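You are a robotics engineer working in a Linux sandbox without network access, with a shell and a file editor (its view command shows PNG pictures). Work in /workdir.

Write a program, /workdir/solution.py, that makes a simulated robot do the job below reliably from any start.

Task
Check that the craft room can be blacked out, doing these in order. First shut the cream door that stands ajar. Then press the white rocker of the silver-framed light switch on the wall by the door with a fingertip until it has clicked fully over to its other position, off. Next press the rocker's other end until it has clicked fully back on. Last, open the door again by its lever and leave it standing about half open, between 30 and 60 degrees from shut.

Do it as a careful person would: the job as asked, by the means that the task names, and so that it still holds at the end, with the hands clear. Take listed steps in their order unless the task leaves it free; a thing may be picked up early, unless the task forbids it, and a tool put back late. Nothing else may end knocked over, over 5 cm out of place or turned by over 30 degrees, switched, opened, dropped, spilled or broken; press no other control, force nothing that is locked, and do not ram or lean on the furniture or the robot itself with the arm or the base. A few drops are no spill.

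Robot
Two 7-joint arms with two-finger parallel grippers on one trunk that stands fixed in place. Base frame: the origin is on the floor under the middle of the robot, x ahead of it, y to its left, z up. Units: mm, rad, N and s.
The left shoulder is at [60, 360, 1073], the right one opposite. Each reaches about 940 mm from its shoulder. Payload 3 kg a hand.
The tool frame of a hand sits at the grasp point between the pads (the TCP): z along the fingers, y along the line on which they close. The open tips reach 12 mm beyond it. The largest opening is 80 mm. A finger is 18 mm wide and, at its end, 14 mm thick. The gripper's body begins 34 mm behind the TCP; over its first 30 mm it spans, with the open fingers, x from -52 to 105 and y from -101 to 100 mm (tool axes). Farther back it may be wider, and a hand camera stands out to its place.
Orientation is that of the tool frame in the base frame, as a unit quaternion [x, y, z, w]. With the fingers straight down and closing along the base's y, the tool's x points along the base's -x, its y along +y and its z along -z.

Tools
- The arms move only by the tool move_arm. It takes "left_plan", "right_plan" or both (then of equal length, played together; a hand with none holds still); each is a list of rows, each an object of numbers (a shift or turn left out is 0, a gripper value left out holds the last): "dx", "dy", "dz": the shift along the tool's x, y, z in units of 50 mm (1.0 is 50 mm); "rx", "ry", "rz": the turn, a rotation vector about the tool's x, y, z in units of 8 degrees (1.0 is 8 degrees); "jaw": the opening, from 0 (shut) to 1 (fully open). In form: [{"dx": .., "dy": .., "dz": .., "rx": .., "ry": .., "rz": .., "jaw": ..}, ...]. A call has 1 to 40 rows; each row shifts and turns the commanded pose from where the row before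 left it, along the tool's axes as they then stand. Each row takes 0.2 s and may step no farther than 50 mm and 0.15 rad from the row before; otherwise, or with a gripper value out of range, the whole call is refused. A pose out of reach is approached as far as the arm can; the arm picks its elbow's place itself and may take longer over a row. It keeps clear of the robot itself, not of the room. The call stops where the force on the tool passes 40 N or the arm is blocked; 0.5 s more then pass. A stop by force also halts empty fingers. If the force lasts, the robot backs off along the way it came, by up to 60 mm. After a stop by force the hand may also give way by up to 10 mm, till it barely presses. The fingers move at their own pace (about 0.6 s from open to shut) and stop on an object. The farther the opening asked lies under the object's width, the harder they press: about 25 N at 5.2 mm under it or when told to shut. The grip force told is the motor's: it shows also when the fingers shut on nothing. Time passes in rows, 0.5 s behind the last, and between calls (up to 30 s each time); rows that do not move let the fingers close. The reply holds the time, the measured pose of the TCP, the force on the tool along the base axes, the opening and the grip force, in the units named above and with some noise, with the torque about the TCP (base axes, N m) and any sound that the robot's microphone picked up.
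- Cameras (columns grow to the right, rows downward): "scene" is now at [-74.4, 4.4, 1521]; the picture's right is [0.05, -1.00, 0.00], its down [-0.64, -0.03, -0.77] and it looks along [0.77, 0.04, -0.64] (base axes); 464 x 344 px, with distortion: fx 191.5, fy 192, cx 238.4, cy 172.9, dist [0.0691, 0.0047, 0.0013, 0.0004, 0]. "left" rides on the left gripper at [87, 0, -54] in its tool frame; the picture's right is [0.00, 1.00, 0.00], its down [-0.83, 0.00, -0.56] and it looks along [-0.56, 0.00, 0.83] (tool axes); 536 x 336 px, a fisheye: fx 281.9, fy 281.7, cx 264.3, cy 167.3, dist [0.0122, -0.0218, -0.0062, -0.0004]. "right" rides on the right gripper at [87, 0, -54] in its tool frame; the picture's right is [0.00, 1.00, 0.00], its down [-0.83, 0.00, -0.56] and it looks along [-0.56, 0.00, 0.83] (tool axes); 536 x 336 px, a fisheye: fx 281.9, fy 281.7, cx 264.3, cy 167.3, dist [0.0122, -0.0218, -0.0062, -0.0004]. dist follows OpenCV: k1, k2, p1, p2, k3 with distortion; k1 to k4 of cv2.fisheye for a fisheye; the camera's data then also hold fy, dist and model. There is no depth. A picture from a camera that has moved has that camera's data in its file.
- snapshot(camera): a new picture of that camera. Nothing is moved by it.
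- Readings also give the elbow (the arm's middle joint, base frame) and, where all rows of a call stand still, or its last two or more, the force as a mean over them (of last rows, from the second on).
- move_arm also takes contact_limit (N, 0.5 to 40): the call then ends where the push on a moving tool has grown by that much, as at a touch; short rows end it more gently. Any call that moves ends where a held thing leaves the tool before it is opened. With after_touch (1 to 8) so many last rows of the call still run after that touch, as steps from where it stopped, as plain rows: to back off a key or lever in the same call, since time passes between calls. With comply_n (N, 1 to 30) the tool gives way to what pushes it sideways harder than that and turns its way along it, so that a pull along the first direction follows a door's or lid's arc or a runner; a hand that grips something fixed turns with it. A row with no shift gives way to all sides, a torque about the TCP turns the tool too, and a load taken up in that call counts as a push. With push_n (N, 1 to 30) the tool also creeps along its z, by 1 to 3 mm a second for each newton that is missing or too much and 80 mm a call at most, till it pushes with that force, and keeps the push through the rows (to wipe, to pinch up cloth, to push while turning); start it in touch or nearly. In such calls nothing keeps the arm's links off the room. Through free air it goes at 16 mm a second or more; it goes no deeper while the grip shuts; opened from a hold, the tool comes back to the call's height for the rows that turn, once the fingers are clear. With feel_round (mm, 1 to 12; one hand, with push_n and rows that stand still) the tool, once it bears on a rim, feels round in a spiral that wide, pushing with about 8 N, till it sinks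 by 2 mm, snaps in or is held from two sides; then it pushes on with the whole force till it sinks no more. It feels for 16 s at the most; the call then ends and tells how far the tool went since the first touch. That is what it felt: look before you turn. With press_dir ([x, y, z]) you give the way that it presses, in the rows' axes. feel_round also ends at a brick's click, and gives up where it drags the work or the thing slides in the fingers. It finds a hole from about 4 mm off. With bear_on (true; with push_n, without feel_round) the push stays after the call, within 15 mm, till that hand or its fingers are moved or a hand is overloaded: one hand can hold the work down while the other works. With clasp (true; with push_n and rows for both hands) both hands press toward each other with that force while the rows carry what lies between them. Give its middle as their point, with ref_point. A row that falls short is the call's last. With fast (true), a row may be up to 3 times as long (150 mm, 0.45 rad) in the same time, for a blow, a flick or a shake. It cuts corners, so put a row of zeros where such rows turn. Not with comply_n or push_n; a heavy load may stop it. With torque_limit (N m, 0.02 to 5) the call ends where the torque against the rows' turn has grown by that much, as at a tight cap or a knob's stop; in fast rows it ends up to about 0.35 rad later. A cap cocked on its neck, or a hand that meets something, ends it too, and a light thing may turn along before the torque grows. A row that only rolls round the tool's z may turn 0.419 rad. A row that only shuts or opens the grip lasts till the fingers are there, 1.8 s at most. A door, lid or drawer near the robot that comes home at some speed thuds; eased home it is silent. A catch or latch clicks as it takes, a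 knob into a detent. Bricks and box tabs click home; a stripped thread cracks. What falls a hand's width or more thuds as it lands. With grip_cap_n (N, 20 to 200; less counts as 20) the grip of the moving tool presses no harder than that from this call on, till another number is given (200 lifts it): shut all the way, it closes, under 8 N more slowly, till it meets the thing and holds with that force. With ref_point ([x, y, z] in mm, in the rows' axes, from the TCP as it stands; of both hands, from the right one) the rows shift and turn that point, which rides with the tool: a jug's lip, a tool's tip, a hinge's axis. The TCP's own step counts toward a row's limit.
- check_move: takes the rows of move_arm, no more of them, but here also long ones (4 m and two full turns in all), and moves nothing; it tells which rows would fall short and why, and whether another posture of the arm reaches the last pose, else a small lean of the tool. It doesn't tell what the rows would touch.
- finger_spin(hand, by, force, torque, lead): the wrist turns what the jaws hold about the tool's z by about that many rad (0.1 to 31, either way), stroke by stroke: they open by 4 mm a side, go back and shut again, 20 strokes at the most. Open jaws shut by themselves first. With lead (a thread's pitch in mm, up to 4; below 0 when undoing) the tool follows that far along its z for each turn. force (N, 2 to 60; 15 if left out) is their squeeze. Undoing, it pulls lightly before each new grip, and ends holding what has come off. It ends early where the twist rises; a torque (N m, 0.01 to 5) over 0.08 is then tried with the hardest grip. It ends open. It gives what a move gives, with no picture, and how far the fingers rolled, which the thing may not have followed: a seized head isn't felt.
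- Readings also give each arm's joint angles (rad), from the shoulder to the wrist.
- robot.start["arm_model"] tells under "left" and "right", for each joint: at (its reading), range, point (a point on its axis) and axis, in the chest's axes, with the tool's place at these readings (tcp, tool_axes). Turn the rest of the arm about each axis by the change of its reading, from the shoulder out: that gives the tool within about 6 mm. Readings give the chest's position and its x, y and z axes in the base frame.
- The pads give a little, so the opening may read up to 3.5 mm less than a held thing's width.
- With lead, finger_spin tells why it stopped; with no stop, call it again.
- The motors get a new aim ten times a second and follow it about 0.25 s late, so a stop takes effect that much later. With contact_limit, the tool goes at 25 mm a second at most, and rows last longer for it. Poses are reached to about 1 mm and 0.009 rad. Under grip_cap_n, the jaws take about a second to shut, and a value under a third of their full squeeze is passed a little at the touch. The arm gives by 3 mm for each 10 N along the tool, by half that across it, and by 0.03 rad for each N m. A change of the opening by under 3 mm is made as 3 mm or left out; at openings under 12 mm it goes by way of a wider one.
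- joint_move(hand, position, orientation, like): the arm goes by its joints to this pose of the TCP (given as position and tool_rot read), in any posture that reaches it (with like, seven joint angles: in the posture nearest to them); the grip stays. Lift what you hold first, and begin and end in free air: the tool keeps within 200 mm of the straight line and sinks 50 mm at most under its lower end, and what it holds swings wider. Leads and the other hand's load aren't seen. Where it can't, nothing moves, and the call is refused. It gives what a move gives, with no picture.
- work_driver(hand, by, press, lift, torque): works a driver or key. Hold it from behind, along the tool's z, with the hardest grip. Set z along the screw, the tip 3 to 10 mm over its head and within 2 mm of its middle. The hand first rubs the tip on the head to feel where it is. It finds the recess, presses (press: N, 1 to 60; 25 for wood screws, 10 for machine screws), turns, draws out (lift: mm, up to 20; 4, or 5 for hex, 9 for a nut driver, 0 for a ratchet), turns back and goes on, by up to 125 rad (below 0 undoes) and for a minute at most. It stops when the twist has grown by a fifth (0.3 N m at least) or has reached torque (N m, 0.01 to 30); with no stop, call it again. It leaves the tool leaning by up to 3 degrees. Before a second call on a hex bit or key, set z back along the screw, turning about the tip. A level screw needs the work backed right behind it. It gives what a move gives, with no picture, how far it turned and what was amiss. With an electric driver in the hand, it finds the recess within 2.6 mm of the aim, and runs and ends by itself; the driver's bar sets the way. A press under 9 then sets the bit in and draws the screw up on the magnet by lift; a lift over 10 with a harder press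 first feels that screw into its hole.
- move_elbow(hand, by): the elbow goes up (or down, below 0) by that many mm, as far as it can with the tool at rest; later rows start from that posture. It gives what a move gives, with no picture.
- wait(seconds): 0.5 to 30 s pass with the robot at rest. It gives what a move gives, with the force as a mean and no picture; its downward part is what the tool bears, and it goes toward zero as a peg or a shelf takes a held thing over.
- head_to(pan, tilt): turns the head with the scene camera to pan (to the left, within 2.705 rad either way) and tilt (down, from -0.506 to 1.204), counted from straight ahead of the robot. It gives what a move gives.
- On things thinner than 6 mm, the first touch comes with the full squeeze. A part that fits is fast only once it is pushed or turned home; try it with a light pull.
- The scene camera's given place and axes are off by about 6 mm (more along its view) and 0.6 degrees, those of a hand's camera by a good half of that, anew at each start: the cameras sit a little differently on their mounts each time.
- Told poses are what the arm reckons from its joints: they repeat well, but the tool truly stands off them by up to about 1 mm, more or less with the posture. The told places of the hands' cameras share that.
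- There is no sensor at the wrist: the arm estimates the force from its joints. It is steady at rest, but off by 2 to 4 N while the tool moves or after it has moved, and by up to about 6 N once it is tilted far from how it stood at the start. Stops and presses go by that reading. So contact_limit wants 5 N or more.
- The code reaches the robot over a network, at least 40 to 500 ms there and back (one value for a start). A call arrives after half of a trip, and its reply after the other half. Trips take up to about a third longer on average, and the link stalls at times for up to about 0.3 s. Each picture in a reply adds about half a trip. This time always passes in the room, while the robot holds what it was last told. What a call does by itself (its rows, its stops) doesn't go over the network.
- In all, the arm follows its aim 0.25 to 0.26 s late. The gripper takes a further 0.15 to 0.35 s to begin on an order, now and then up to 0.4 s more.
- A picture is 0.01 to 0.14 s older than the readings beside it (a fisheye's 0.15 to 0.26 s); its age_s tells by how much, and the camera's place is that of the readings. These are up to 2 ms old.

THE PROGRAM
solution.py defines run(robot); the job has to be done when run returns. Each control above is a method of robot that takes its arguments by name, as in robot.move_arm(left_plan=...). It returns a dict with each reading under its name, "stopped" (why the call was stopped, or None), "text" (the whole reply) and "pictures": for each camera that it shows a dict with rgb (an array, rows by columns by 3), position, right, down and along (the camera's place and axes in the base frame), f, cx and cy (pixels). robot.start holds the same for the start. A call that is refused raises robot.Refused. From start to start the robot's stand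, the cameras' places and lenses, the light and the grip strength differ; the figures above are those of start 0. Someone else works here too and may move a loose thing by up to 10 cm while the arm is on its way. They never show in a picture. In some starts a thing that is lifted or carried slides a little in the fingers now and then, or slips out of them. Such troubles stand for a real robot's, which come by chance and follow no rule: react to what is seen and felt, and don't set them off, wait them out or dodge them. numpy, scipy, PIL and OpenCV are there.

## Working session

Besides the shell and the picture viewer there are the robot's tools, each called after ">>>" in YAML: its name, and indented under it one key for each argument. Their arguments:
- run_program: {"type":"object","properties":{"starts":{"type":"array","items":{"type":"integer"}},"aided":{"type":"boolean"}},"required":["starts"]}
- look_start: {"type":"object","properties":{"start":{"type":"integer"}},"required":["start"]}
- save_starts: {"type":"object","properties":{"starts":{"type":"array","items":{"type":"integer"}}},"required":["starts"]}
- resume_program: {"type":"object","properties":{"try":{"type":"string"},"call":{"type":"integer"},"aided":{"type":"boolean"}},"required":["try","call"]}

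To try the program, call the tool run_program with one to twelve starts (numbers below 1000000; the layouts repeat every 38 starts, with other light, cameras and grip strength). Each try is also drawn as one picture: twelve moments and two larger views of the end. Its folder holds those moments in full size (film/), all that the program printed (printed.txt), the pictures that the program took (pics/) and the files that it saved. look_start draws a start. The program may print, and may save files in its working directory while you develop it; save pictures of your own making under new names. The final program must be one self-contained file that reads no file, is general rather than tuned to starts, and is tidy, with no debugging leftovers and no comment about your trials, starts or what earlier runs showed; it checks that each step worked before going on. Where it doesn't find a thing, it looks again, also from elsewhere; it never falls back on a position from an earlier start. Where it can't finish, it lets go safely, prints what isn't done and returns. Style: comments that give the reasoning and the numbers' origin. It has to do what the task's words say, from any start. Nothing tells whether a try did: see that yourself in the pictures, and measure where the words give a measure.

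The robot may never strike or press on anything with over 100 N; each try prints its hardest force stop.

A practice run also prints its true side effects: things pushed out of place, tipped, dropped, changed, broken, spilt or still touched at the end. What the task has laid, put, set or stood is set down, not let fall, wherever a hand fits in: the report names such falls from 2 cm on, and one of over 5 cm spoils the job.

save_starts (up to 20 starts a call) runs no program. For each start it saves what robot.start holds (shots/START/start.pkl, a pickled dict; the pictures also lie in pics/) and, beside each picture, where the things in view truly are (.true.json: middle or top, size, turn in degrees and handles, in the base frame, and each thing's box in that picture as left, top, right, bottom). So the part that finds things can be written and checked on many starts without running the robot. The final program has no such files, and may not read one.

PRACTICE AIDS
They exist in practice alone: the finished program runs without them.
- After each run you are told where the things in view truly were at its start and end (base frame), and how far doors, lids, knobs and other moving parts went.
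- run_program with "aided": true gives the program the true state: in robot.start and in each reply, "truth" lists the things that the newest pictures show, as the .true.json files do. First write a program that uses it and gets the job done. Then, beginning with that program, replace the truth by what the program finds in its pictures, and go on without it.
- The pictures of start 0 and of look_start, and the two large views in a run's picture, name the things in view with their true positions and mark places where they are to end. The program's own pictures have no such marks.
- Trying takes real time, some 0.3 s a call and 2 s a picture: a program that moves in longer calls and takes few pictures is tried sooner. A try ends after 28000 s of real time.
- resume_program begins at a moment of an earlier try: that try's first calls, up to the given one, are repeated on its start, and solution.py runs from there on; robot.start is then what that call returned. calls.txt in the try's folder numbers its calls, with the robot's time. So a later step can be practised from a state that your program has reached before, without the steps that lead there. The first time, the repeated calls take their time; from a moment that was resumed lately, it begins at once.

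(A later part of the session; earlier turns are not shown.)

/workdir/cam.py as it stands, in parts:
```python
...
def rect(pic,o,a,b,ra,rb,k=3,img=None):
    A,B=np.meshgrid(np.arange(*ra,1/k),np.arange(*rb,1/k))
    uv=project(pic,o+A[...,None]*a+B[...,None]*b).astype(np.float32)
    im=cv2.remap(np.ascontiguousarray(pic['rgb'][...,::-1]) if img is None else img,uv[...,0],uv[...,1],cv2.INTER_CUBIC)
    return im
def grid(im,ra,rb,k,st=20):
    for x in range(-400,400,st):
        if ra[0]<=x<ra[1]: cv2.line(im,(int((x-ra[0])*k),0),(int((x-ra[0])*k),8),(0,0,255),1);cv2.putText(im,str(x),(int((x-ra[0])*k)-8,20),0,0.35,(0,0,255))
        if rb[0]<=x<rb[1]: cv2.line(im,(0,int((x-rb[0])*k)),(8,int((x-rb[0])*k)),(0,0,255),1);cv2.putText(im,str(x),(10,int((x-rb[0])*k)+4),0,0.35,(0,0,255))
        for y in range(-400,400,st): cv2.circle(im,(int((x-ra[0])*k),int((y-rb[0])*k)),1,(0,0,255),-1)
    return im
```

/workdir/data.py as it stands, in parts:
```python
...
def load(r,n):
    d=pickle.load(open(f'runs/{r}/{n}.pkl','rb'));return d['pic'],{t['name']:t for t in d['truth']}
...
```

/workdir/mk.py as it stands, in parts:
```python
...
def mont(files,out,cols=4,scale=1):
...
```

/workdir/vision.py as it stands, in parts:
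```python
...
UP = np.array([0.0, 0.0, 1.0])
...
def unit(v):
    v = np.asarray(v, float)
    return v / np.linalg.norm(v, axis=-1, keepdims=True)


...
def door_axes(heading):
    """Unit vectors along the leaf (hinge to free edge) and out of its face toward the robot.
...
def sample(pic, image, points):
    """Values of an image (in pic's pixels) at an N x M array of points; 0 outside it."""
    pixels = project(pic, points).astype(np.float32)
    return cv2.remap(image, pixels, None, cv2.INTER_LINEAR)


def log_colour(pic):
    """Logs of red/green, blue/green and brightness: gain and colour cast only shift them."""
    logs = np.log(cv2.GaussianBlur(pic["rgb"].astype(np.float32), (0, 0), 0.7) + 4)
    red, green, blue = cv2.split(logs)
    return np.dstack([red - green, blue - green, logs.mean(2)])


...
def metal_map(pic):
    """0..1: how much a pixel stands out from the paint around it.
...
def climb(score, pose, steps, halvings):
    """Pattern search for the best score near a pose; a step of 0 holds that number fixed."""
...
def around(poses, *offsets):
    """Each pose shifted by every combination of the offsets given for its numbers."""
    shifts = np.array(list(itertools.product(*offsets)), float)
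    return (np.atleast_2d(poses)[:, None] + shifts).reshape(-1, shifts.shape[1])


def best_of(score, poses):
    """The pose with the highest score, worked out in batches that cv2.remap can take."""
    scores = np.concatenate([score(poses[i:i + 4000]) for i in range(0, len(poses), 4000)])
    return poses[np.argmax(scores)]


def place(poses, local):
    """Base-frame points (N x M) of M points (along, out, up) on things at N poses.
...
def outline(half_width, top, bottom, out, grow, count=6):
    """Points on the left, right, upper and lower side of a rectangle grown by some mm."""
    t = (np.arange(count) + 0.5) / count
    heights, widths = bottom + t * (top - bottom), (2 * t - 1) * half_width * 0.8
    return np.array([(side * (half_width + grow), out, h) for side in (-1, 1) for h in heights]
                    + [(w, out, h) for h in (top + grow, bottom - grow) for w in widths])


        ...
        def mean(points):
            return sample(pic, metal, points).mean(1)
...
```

View /workdir/pics/a.png

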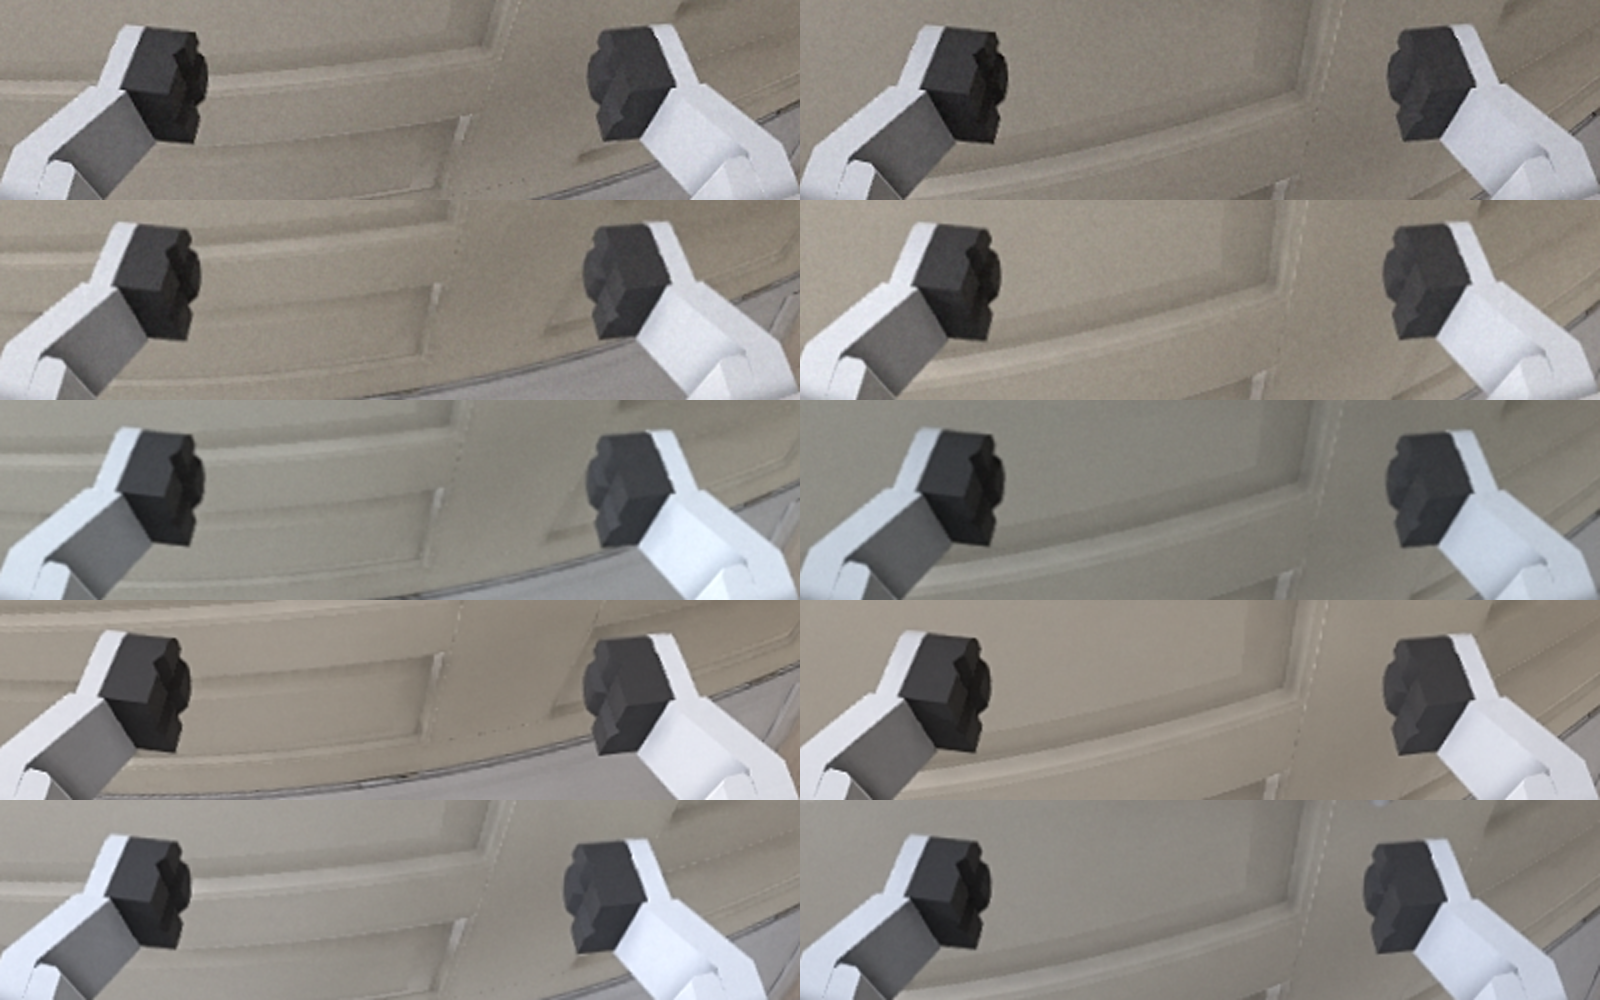

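```bash
cd /workdir && cat > t9.py <<'E'
from vision import *;from data import *;import vision as V
def plate_score(views,poses,m):
    i,o=(place(poses,outline(20,65,-85,3,g,10)) for g in (-m,m))
    return sum(sample(p,mm,i).mean(1)-sample(p,mm,o).mean(1) for p,mm in views)/len(views)
S=[]
for r in RUNS:
    for nm in ('ajar','shut'):
        L=[load(r,f'{nm}{i}') for i in range(3)];t=lev(L[0][1])
        views=[(l[0],metal_map(l[0])) for l in L]
        p=t
        for m,st in((5,2),(2,1),(1.2,.5)):p,s=climb(lambda q:plate_score(views,q,m),p,(st,st,st,0),2)
        e=p-t;d,n=door_axes(t[3]);print(r,nm,np.array([e[:3]@d,e[:3]@n,e[2]]),round(s,2))
        S.append((views,p))
for s in range(15,130,10):
    best=[]
    C=around(np.array([0,0,0.]),np.arange(34,62,1.),np.arange(-12,10,1.),np.arange(4,11,.5))
    tot=0
    for views,p in S:
        d,n=door_axes(p[3])
        for ds in (-3,0,3):
          c=p[:3]-(s+ds)*d+C[:,0,None]*n+C[:,1,None]*UP
          for pic,mm in views:
            side=unit(np.cross(d,c-pic['position']))
            for sg in(-1,1):
                tot=tot+(sample(pic,mm,(c+sg*side*(C[:,2,None]-1.5))[None])-sample(pic,mm,(c+sg*side*(C[:,2,None]+1.5))[None]))[0]
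    k=np.argmax(tot);print(s,C[k],tot[k]/len(S)/18)
E
python3 t9.py
```

```text
008_start3 ajar [-2.1 -0.6 -8.5] 0.41
008_start3 shut [-1.2 -1.2 -7.8] 0.57
008_start7 ajar [ 0.4 -1.9 -4.8] 0.45
008_start7 shut [ 1.  -1.1 -6.9] 0.44
009_start22 ajar [-2.2 -3.  -7.9] 0.44
009_start22 shut [-0.8 -1.8 -8.4] 0.45
009_start4 ajar [ 1.7  2.4 -3.6] 0.45
009_start4 shut [ 1.1  0.1 -6.5] 0.51
009_start6 ajar [-4.4  0.4 -1.4] 0.37
009_start6 shut [-4.6 -1.2 -2.6] 0.51
15 [58.   8.   4.5] 0.64656097
25 [58.   8.   4.5] 0.6413215
35 [59.   9.   4.5] 0.6334578
45 [58.   9.   4.5] 0.6573069
55 [58.   9.   4.5] 0.5892435
65 [58.   9.   4.5] 0.5957205
75 [58.   9.   4.5] 0.65085435
85 [56.  7.  5.] 0.6682554
95 [56.  6.  5.] 0.65694374
105 [55.  4.  5.] 0.6463557
115 [53.  3.  5.] 0.590188
125 [47.  1.  6.] 0.25651628
```

```bash
cd /workdir && cat > t10.py <<'E'
from vision import *;from data import *;from cam import rect,grid;from mk import mont
ims=[]
for r in ['009_start6','008_start3']:
  for nm in ('shut0','shut1','shut2'):
    pic,T=load(r,nm);t=lev(T);d,n=door_axes(t[3])
    ra,rb=(-50,50),(-100,120)
    im=rect(pic,t[:3]+3*n,d,-UP,ra,rb,3);ims.append(grid(im,ra,rb,3,10))
mont(ims,'pics/a.png',6,1)
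ims=[]
for r in ['009_start6','008_start3']:
  for nm in ('shut0','shut1','shut2'):
    pic,T=load(r,nm);t=lev(T);d,n=door_axes(t[3])
    ra,rb=(-140,30),(-30,30)
    im=rect(pic,t[:3]+50*n,d,-UP,ra,rb,4);ims.append(grid(im,ra,rb,4,10))
    im=rect(pic,t[:3]+50*n,d,-UP,ra,rb,4,img=(metal_map(pic)*255).astype(np.uint8));ims.append(im)
mont(ims,'pics/b.png',2,1)
E
python3 t10.py
```

```text
(no output)
```

View /workdir/pics/a.png

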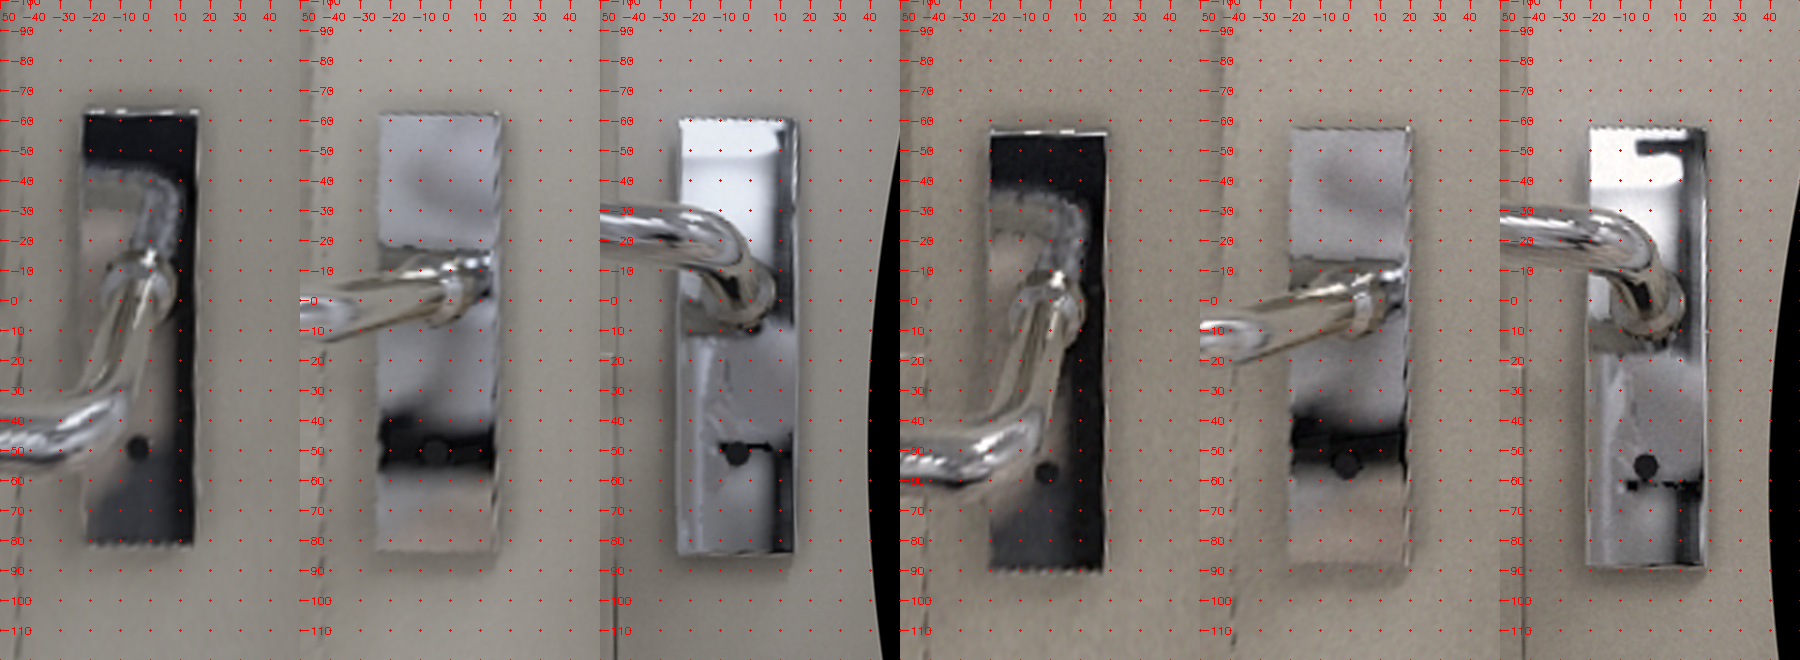

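View /workdir/pics/b.png

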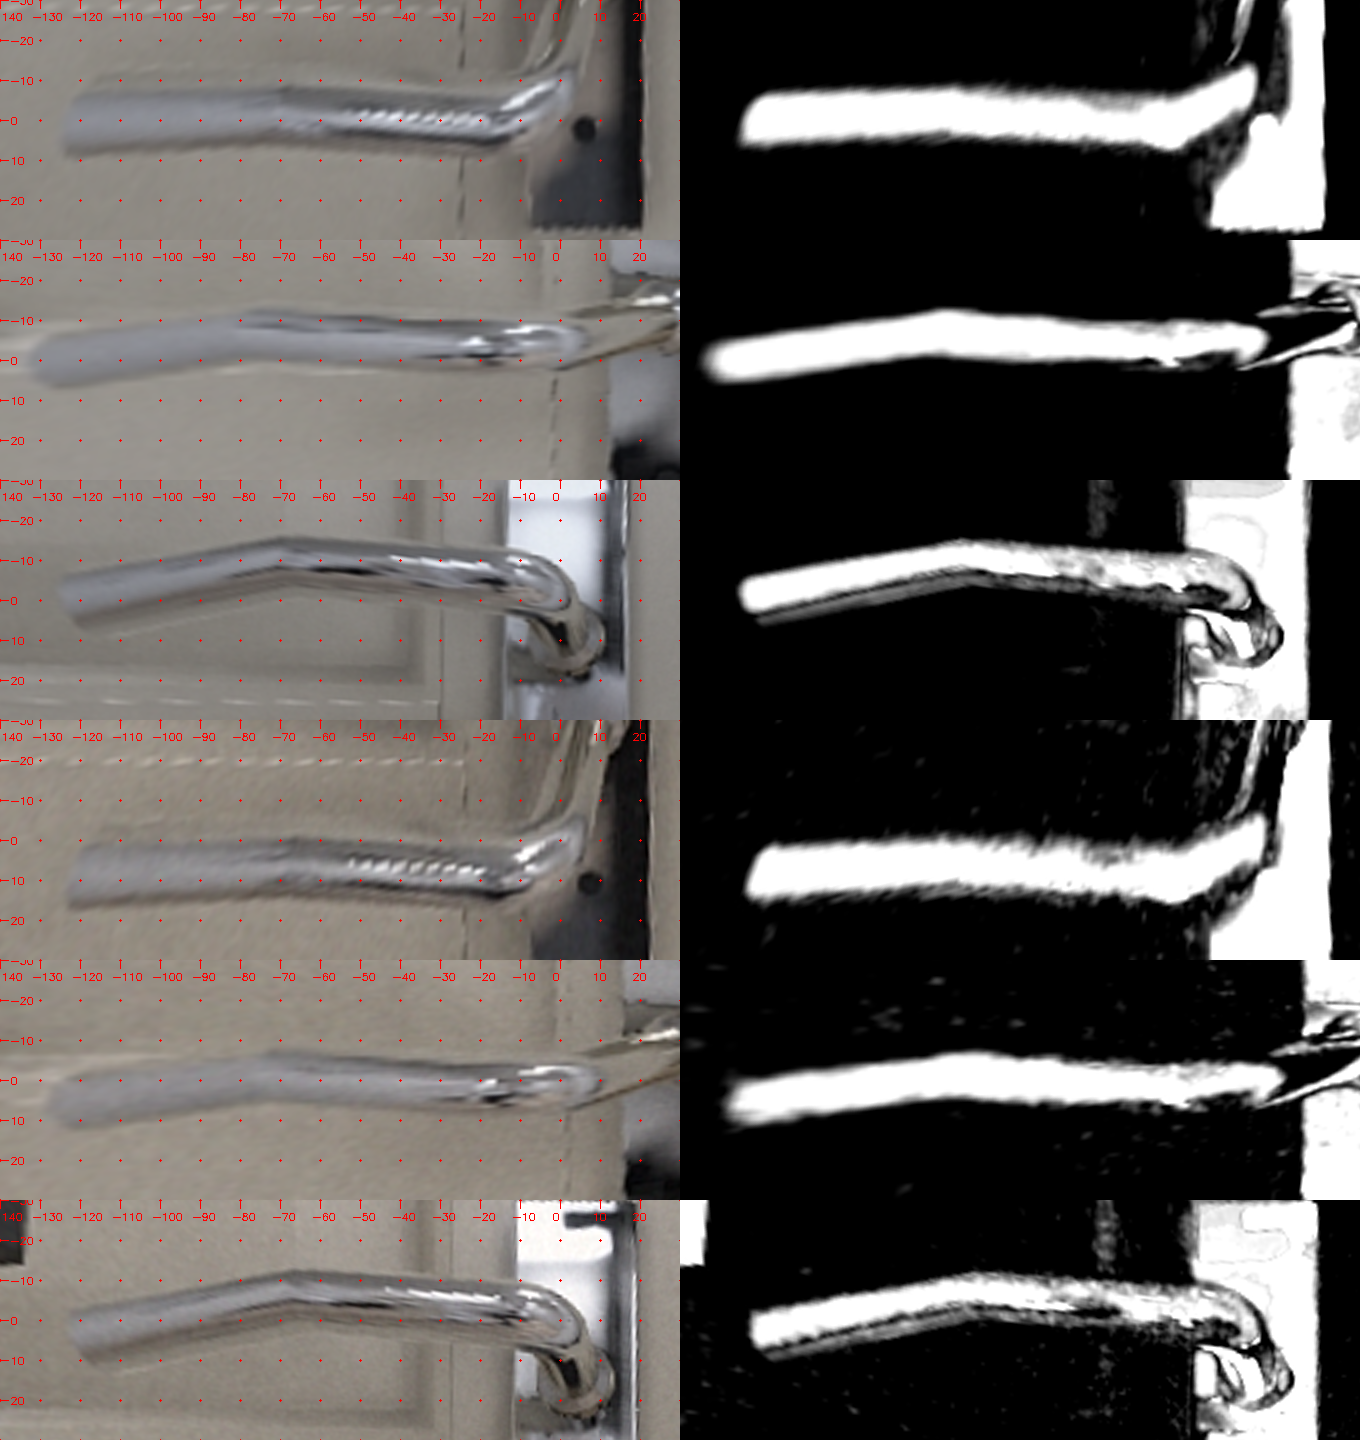

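```bash
cd /workdir && cat > t11.py <<'E'
from vision import *;from data import *;from cam import rect,grid;from mk import mont
import pickle
ims=[];acc=0
for s in range(38):
    st=pickle.load(open(f'shots/{s}/start.pkl','rb'))
    for h in('left','right'):
        pic=st['pictures'][h];p=np.array(st[h+'_position']);R=Rotation.from_quat(st[h+'_tool_rot']).as_matrix()
        if s<3:print(R.T@(pic['position']-p),R.T@pic['along']*100,R.T@pic['right']*100,pic['f'],pic['cx'],pic['cy'])
        im=rect(pic,p,R[:,1],-R[:,0],(-70,70),(-30,30),8);acc=acc+im/76
        if s<4:ims.append(im)
mont([grid(acc.astype(np.uint8),(-70,70),(-30,30),8,5)]+ims[:3],'pics/a.png',2,.8)
E
python3 t11.py
```

```text
[ 85.7  -1.  -54.1] [-56.4   0.   82.6] [ -0.1 100.   -0.1] 281.9 264.3 167.3
[ 86.6  -0.4 -52.7] [-56.4   0.   82.6] [ -0.  100.   -0.1] 281.9 264.3 167.3
[ 85.7  -0.8 -54. ] [-56.2  -0.1  82.7] [ -0.1 100.    0.1] 281.9 264.3 167.3
[ 86.8  -0.3 -53.1] [-56.2  -0.   82.7] [ -0. 100.   0.] 281.9 264.3 167.3
[ 85.8  -0.8 -53.4] [-56.3  -0.2  82.6] [ -0.  100.    0.2] 281.9 264.3 167.3
[ 86.5  -0.4 -52.9] [-56.3  -0.2  82.6] [  0.  100.    0.2] 281.9 264.3 167.3
```

View /workdir/pics/a.png

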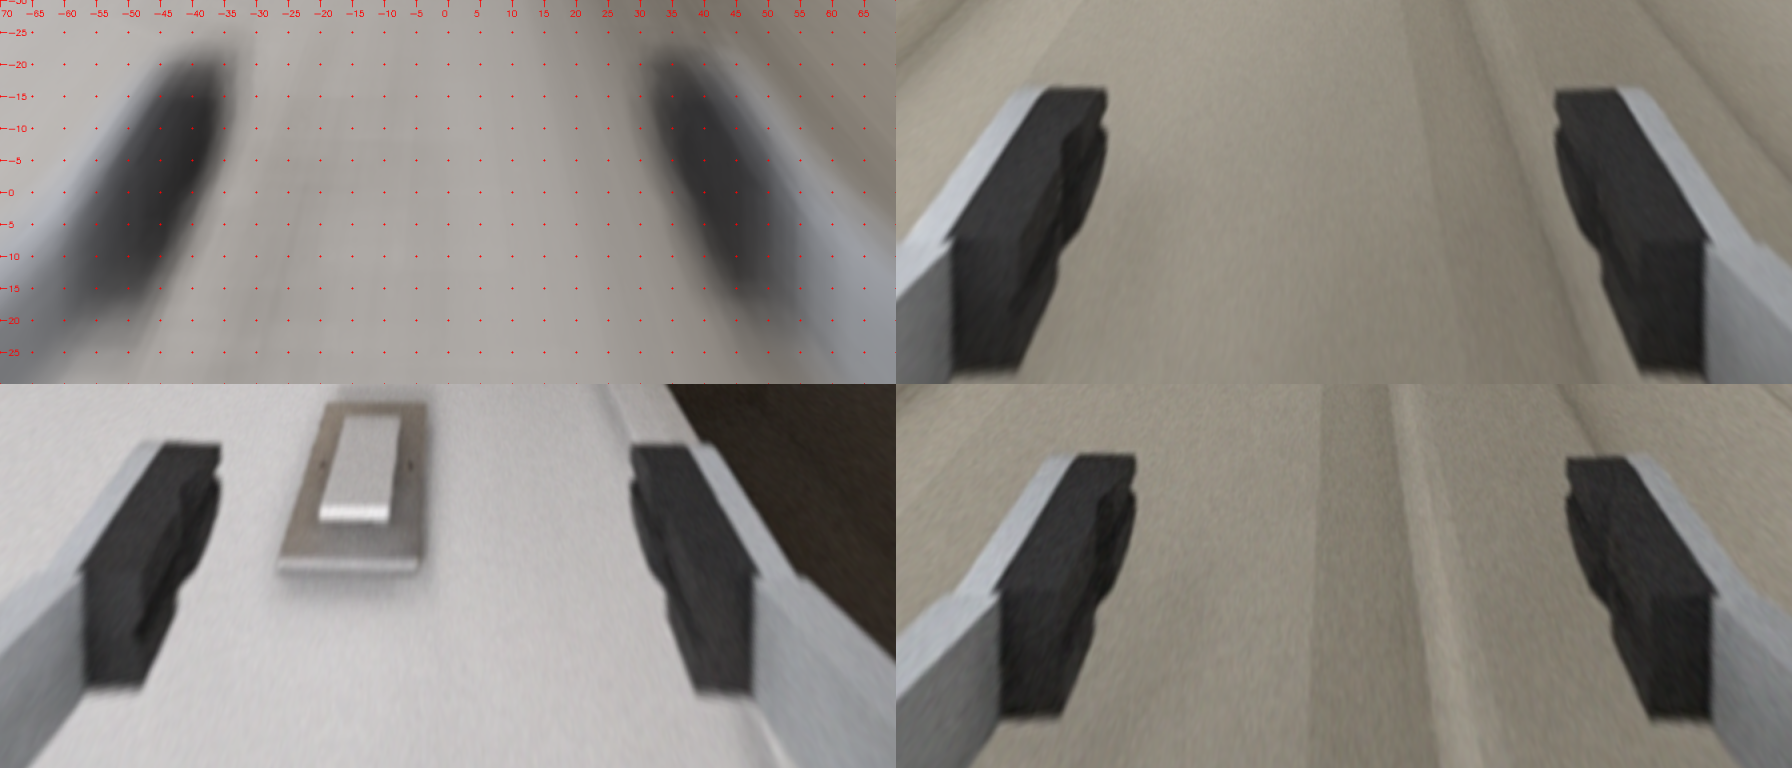

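```bash
cd /workdir && cat > t11.py <<'E'
from vision import *;from data import *;from cam import rect,grid;from mk import mont
ims=[]
for r in RUNS[:4]:
    pic,T=load(r,'ajar0')
    im=rect(pic,pic['position']+94*pic['along'],pic['right'],pic['down'],(-70,70),(15,60),12);ims.append(grid(im,(-70,70),(15,60),12,5))
mont(ims[:3],'pics/a.png',1,1)
E
python3 t11.py
```

```text
(no output)
```

View /workdir/pics/a.png

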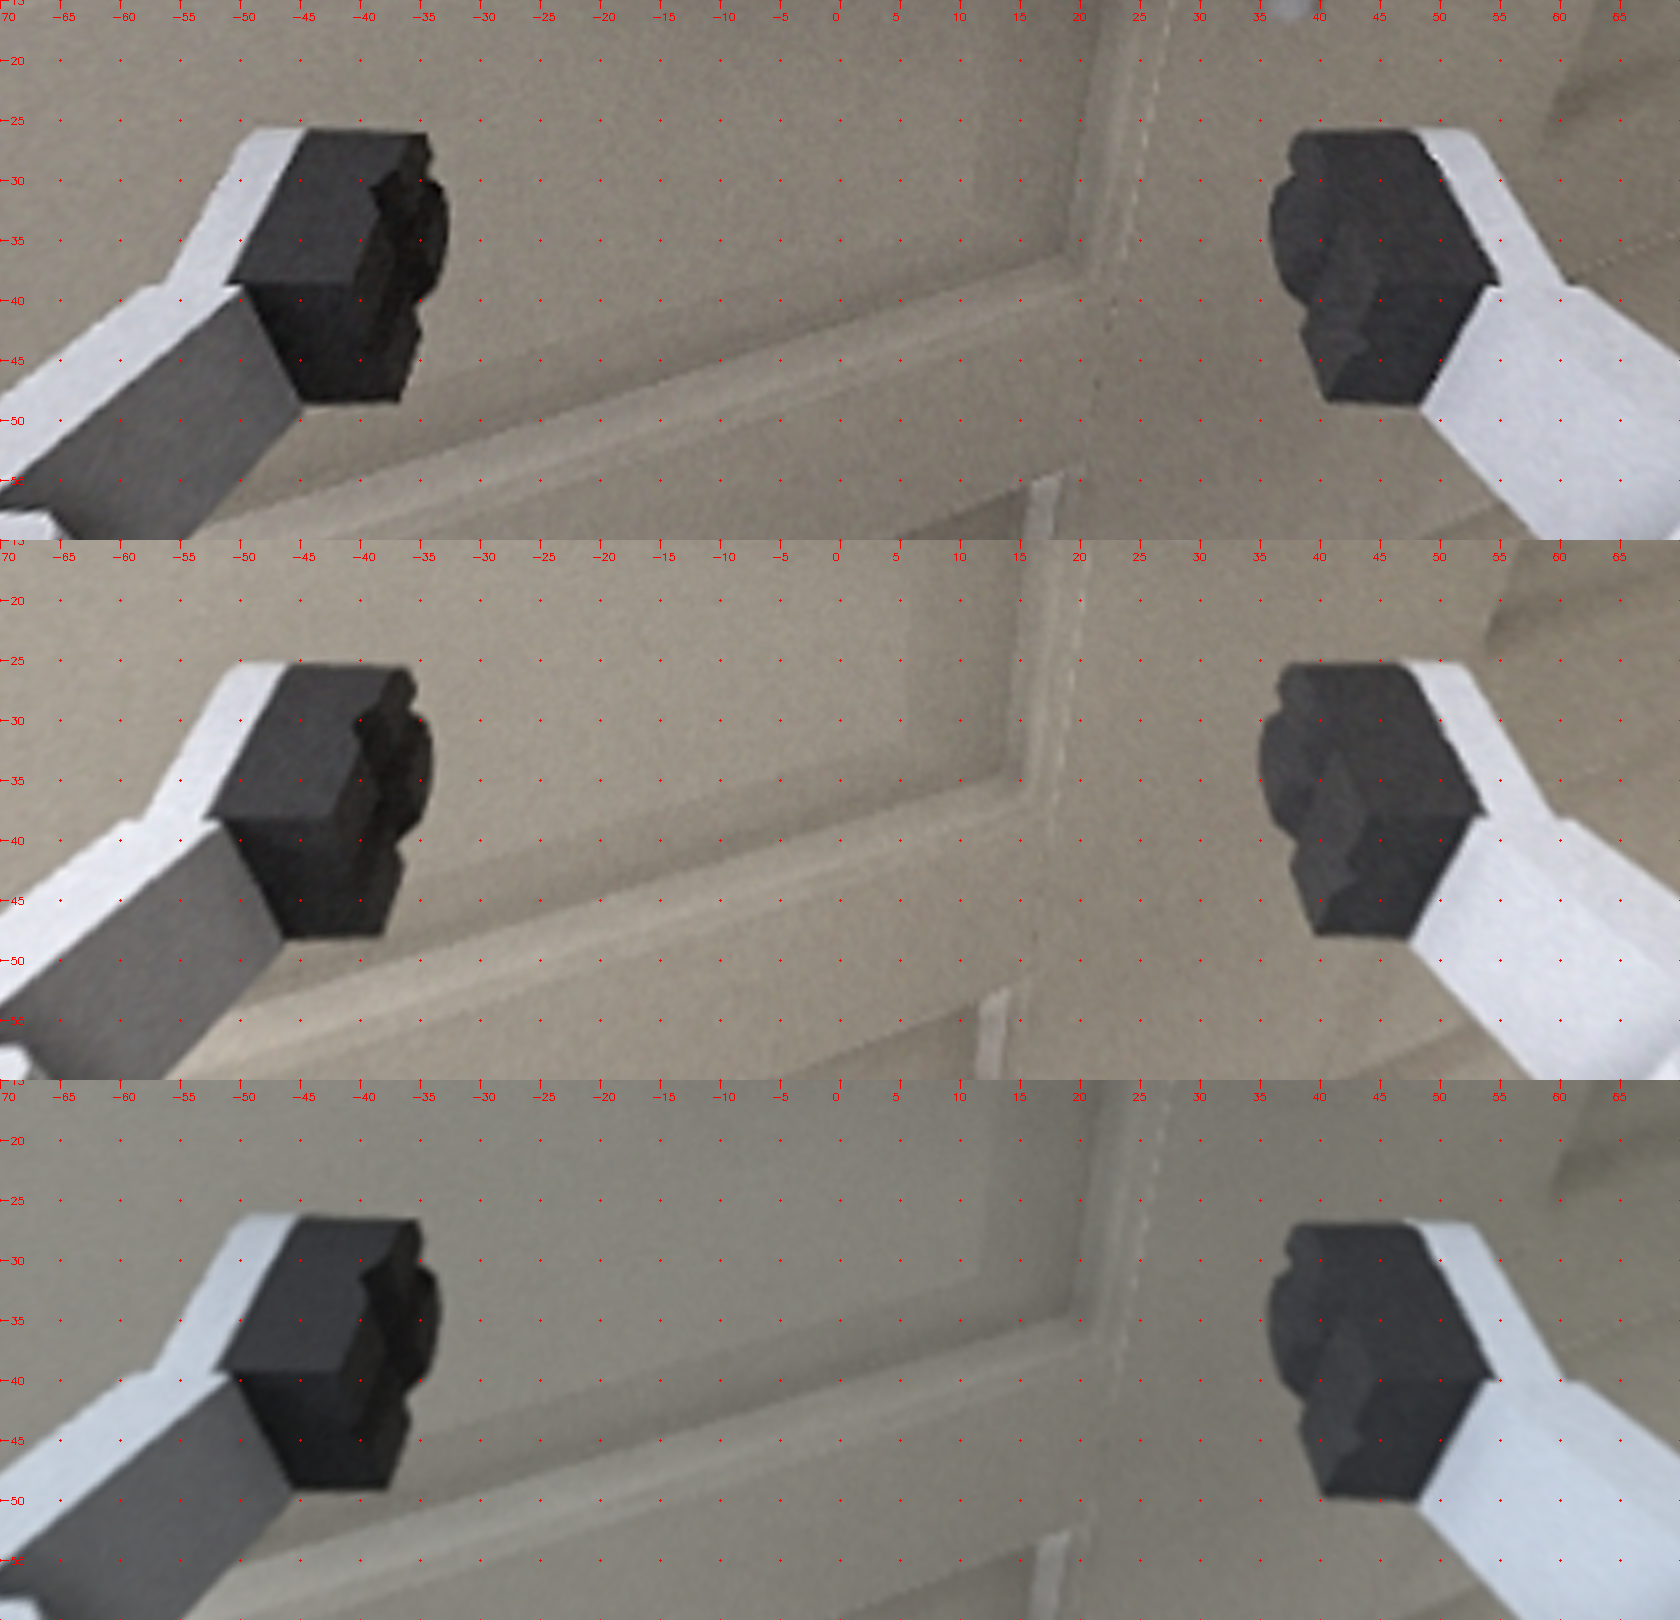

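```bash
cd /workdir && cat > t12.py <<'E'
from vision import *;from data import *
import pickle
PAD=np.array([(36.5,26),(46.3,26),(52.5,38),(46.7,48.5),(38.7,48.5),(34.2,35)]);D=94
def mount_error(pic,PAD=PAD,D=D):
    axes=np.array([pic['right'],pic['down'],pic['along']]);light=log_colour(pic)[...,2].copy()
    rim=np.concatenate([PAD+t*(np.roll(PAD,1,0)-PAD) for t in (.25,.5,.75)])
    def ring(scale):
        one=np.c_[rim.mean(0)+scale*(rim-rim.mean(0)),np.full(len(rim),D)]
        return np.r_[one,one*[-1,1,1]]
    def score(sh):
        o,i=(sample(pic,light,pic['position']+(ring(s)-sh[:,None])@axes) for s in (1.08,.92))
        return np.clip(o-i,0,.6).mean(1)
    return climb(score,best_of(score,around(np.zeros(3),*[np.arange(-8,9,1.)]*2,np.arange(-12,13,2.))),(.5,.5,1),2)
if __name__=='__main__':
  A=[]
  for s in range(38):
    st=pickle.load(open(f'shots/{s}/start.pkl','rb'))
    a=[np.r_[mount_error(st['pictures'][h])] for h in('left','right')];A+=a
    print(s,a)
  A=np.array(A);print(A.mean(0)*10,A.std(0)*10)
  for r in RUNS:
    print(r,[np.r_[mount_error(load(r,n)[0])] for n in('far','ajar0','ajar1','sw0')])
E
python3 t12.py
```

```text
0 [array([ 1.2, -2.6,  7.2,  0.6]), array([ 3.8, -2. ,  3. ,  0.6])]
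1 [array([-2. , -0.8,  5.8,  0.6]), array([ 4.5, -1.1,  1.8,  0.5])]
2 [array([ 0.8, -2.5, -1. ,  0.6]), array([1. , 0.6, 8. , 0.6])]
3 [array([-2.4, -3.6,  6.5,  0.6]), array([-2. , -0.6,  0. ,  0.4])]
4 [array([ 1.4,  1.8, -0.5,  0.6]), array([ 0.5, -0.9,  4.2,  0.6])]
5 [array([ 0.1,  0. , 12. ,  0.6]), array([ 4. , -2.4,  0.2,  0.5])]
6 [array([ 0.4, -1.4,  6. ,  0.6]), array([ 2.6, -2.9, -1.5,  0.5])]
7 [array([ 0.8, -2.8,  6.8,  0.6]), array([-0.6, -0.1,  0.5,  0.5])]
8 [array([ 1.6, -1.1,  7.8,  0.6]), array([ 0.2, -2.4,  5.2,  0.4])]
9 [array([2. , 3.4, 7.2, 0.6]), array([ 1.5,  1.8, 10.5,  0.5])]
10 [array([-1.4, -3.5,  9. ,  0.6]), array([2.4, 0.5, 6. , 0.6])]
11 [array([-3.9, -0.1, -3.5,  0.6]), array([ 0.4, -3.1,  3. ,  0.6])]
12 [array([ 3.4, -0.8,  3.8,  0.6]), array([ 2.1, -1.6,  3.5,  0.6])]
13 [array([ 2. , -0.9,  4. ,  0.6]), array([-1.5, -2.5,  9.8,  0.4])]
14 [array([-2.2,  0.8, -0.5,  0.6]), array([ 0.4, -0.8,  8.5,  0.4])]
15 [array([ 0.5, -3.5,  9. ,  0.6]), array([-0.8, -1. ,  7.5,  0.6])]
16 [array([-1. , -1.4, -2.8,  0.6]), array([-1. ,  0.1, 11.2,  0.4])]
17 [array([ 0.8,  3. , 10. ,  0.6]), array([-0.5,  3.1,  1. ,  0.6])]
18 [array([-0.9, -5. ,  4.5,  0.6]), array([-1.6, -3.1,  2. ,  0.6])]
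19 [array([-2.4,  0. ,  7.8,  0.6]), array([-0.8, -3.5,  4. ,  0.4])]
20 [array([-1. ,  0.4,  4.5,  0.6]), array([ 3.1, -1.6, -4.2,  0.4])]
21 [array([2.1, 0.4, 7.2, 0.6]), array([-0.9,  4. ,  4.5,  0.4])]
22 [array([ 2.2, -1.8, -0.8,  0.6]), array([-1.2,  0. ,  1.2,  0.6])]
23 [array([1.1, 0.8, 9.5, 0.6]), array([-0.5, -0.9,  6. ,  0.4])]
24 [array([ 1.6, -3.9,  6. ,  0.6]), array([-0.2, -5. ,  8. ,  0.4])]
25 [array([ 1. , -0.8,  2.2,  0.6]), array([-3.6,  2.6,  1.8,  0.5])]
26 [array([0. , 1.1, 7.8, 0.6]), array([0.9, 3.4, 3.8, 0.5])]
27 [array([ 1.5, -3. ,  2.2,  0.6]), array([-2. ,  1.4,  4.8,  0.6])]
28 [array([-1. ,  1.4,  4. ,  0.6]), array([-1. , -2.5, 10. ,  0.5])]
29 [array([-1.8, -0.2,  8. ,  0.6]), array([ 1.1, -2.5,  6. ,  0.4])]
30 [array([ 2.2, -4. ,  8.8,  0.6]), array([ 0.5, -3.6, 12. ,  0.4])]
31 [array([0.2, 0.6, 3.5, 0.6]), array([ 2. , -0.9,  8. ,  0.6])]
32 [array([ 4.1, -0.9,  2. ,  0.6]), array([1.4, 0.2, 8. , 0.5])]
33 [array([ 1. , -4.1,  3.2,  0.6]), array([ 1. , -4. ,  7.5,  0.5])]
34 [array([ 2.6,  0.8, -1.5,  0.6]), array([-0.9,  0.8,  7.5,  0.6])]
35 [array([ 1.9, -3.2,  4.5,  0.6]), array([-0.1,  0.4,  2.8,  0.6])]
36 [array([0.9, 2.4, 2.8, 0.6]), array([ 4.5, -2.6,  4. ,  0.5])]
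37 [array([1.6, 0.8, 2.2, 0.6]), array([3.2, 2.4, 0.5, 0.5])]
[ 5.4 -8.5 46.8  5.5] [18.4 21.3 37.5  0.6]
008_start3 [array([-1.5,  0.4,  0. ,  0.6]), array([-1.4,  0.5,  0. ,  0.6]), array([-1.5,  0.6,  0.2,  0.6]), array([-1.6,  0.5,  1. ,  0.5])]
008_start7 [array([-0.2,  1.1,  1. ,  0.6]), array([-0.2,  1.2,  0.8,  0.6]), array([-0.2,  1.4,  0.8,  0.6]), array([-0.5,  0.8,  1. ,  0.5])]
009_start22 [array([-1.1, -0.6,  0.8,  0.6]), array([-1. , -0.4,  0.8,  0.6]), array([-1. , -0.2,  0.8,  0.6]), array([-1.1,  0. ,  1.2,  0.5])]
009_start4 [array([ 0.6, -0.8,  3.8,  0.6]), array([ 0.8, -0.1,  4. ,  0.6]), array([ 0.6, -0.2,  4.2,  0.6]), array([ 0.5, -0.4,  4.2,  0.5])]
009_start6 [array([ 2.6, -2.9, -1.5,  0.6]), array([ 2.6, -2.5, -1.2,  0.6]), array([ 2.6, -3. , -1.5,  0.6]), array([ 2.6, -2.4, -1.2,  0.5])]
```

```bash
cd /workdir && cat > t13.py <<'E'
from vision import *;from data import *;from t12 import mount_error
PAD=np.array([(38.4,28.3),(48.7,28.3),(55.3,40.9),(49.2,51.9),(40.7,51.9),(36.0,37.7)])
_c={}
def loadc(r,n):
    if r not in _c:_c[r]=mount_error(load(r,'ajar0')[0],PAD)[0]
    pic,T=load(r,n)
    if pic['model']=='fisheye':pic['position']=pic['position']+_c[r]@np.array([pic['right'],pic['down'],pic['along']])
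    return pic,T
if __name__=='__main__':
  def plate_score(views,poses,m,sh=(19,59,-86,3)):
    i,o=(place(poses,outline(*sh,g,10)) for g in (-m,m))
    return sum(sample(p,mm,i).mean(1)-sample(p,mm,o).mean(1) for p,mm in views)/len(views)
  S=[]
  for r in RUNS:
    for nm in ('ajar','shut'):
        L=[loadc(r,f'{nm}{i}') for i in range(3)];t=lev(L[0][1])
        views=[(l[0],metal_map(l[0])) for l in L]
        p=t
        for m,st in((5,2),(2,1),(1.2,.5)):p,s=climb(lambda q:plate_score(views,q,m),p,(st,st,st,0),2)
        e=p-t;d,n=door_axes(t[3]);print(r,nm,np.array([e[:3]@d,e[:3]@n,e[2]]),round(s,2),_c[r])
        S.append((views,t))
  print(climb(lambda Q:np.array([np.mean([plate_score(v,t[None],1.5,q)[0] for v,t in S]) for q in Q]),np.array([19,59,-86,3.]),(1,1,1,1),1))
  for s in range(15,130,10):
    C=around(np.array([0,0,0.]),np.arange(34,66,1.),np.arange(-12,12,1.),np.arange(4,11,.5))
    tot=0
    for views,p in S:
        d,n=door_axes(p[3])
        for ds in (-3,0,3):
          c=p[:3]-(s+ds)*d+C[:,0,None]*n+C[:,1,None]*UP
          for pic,mm in views:
            side=unit(np.cross(d,c-pic['position']))
            for sg in(-1,1):
                tot=tot+(sample(pic,mm,(c+sg*side*(C[:,2,None]-1.5))[None])-sample(pic,mm,(c+sg*side*(C[:,2,None]+1.5))[None]))[0]
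    k=np.argmax(tot);print(s,C[k],tot[k]/len(S)/18)
E
python3 t13.py
```

```text
008_start3 ajar [ 0.6  5.5 -1.8] 0.35 [-1.5  1.5 -4.8]
008_start3 shut [ 0.8  4.6 -0.1] 0.51 [-1.5  1.5 -4.8]
008_start7 ajar [1.7 4.6 0.2] 0.39 [-0.2  2.1 -4. ]
008_start7 shut [2.2 2.  0. ] 0.39 [-0.2  2.1 -4. ]
009_start22 ajar [ 1.3  3.3 -2.1] 0.35 [-1.1  0.4 -4.2]
009_start22 shut [ 1.9  1.9 -0.9] 0.38 [-1.1  0.4 -4.2]
009_start4 ajar [ 1.9  4.5 -2.2] 0.37 [ 0.8  0.6 -0.8]
009_start4 shut [ 1.5  1.5 -1. ] 0.42 [ 0.8  0.6 -0.8]
009_start6 ajar [-1.   2.2  1.8] 0.33 [ 2.9 -1.9 -6.5]
009_start6 shut [1.1 3.1 0.9] 0.47 [ 2.9 -1.9 -6.5]
(array([ 20.5,  59. , -88.5,   3. ]), 0.4714447557926178)
15 [60.  2.  4.] 0.67805004
25 [60.   3.   4.5] 0.6701486
35 [60.   3.   4.5] 0.662499
45 [61.  4.  4.] 0.65089357
55 [61.  5.  4.] 0.650193
65 [60.   4.   4.5] 0.64510185
75 [59.   3.   4.5] 0.64322853
85 [58.  1.  5.] 0.6449999
95 [58.   0.   4.5] 0.6388784
105 [57.  -1.   4.5] 0.64677405
115 [56.  -2.   4.5] 0.59607995
125 [50.  -5.   5.5] 0.25927958
```

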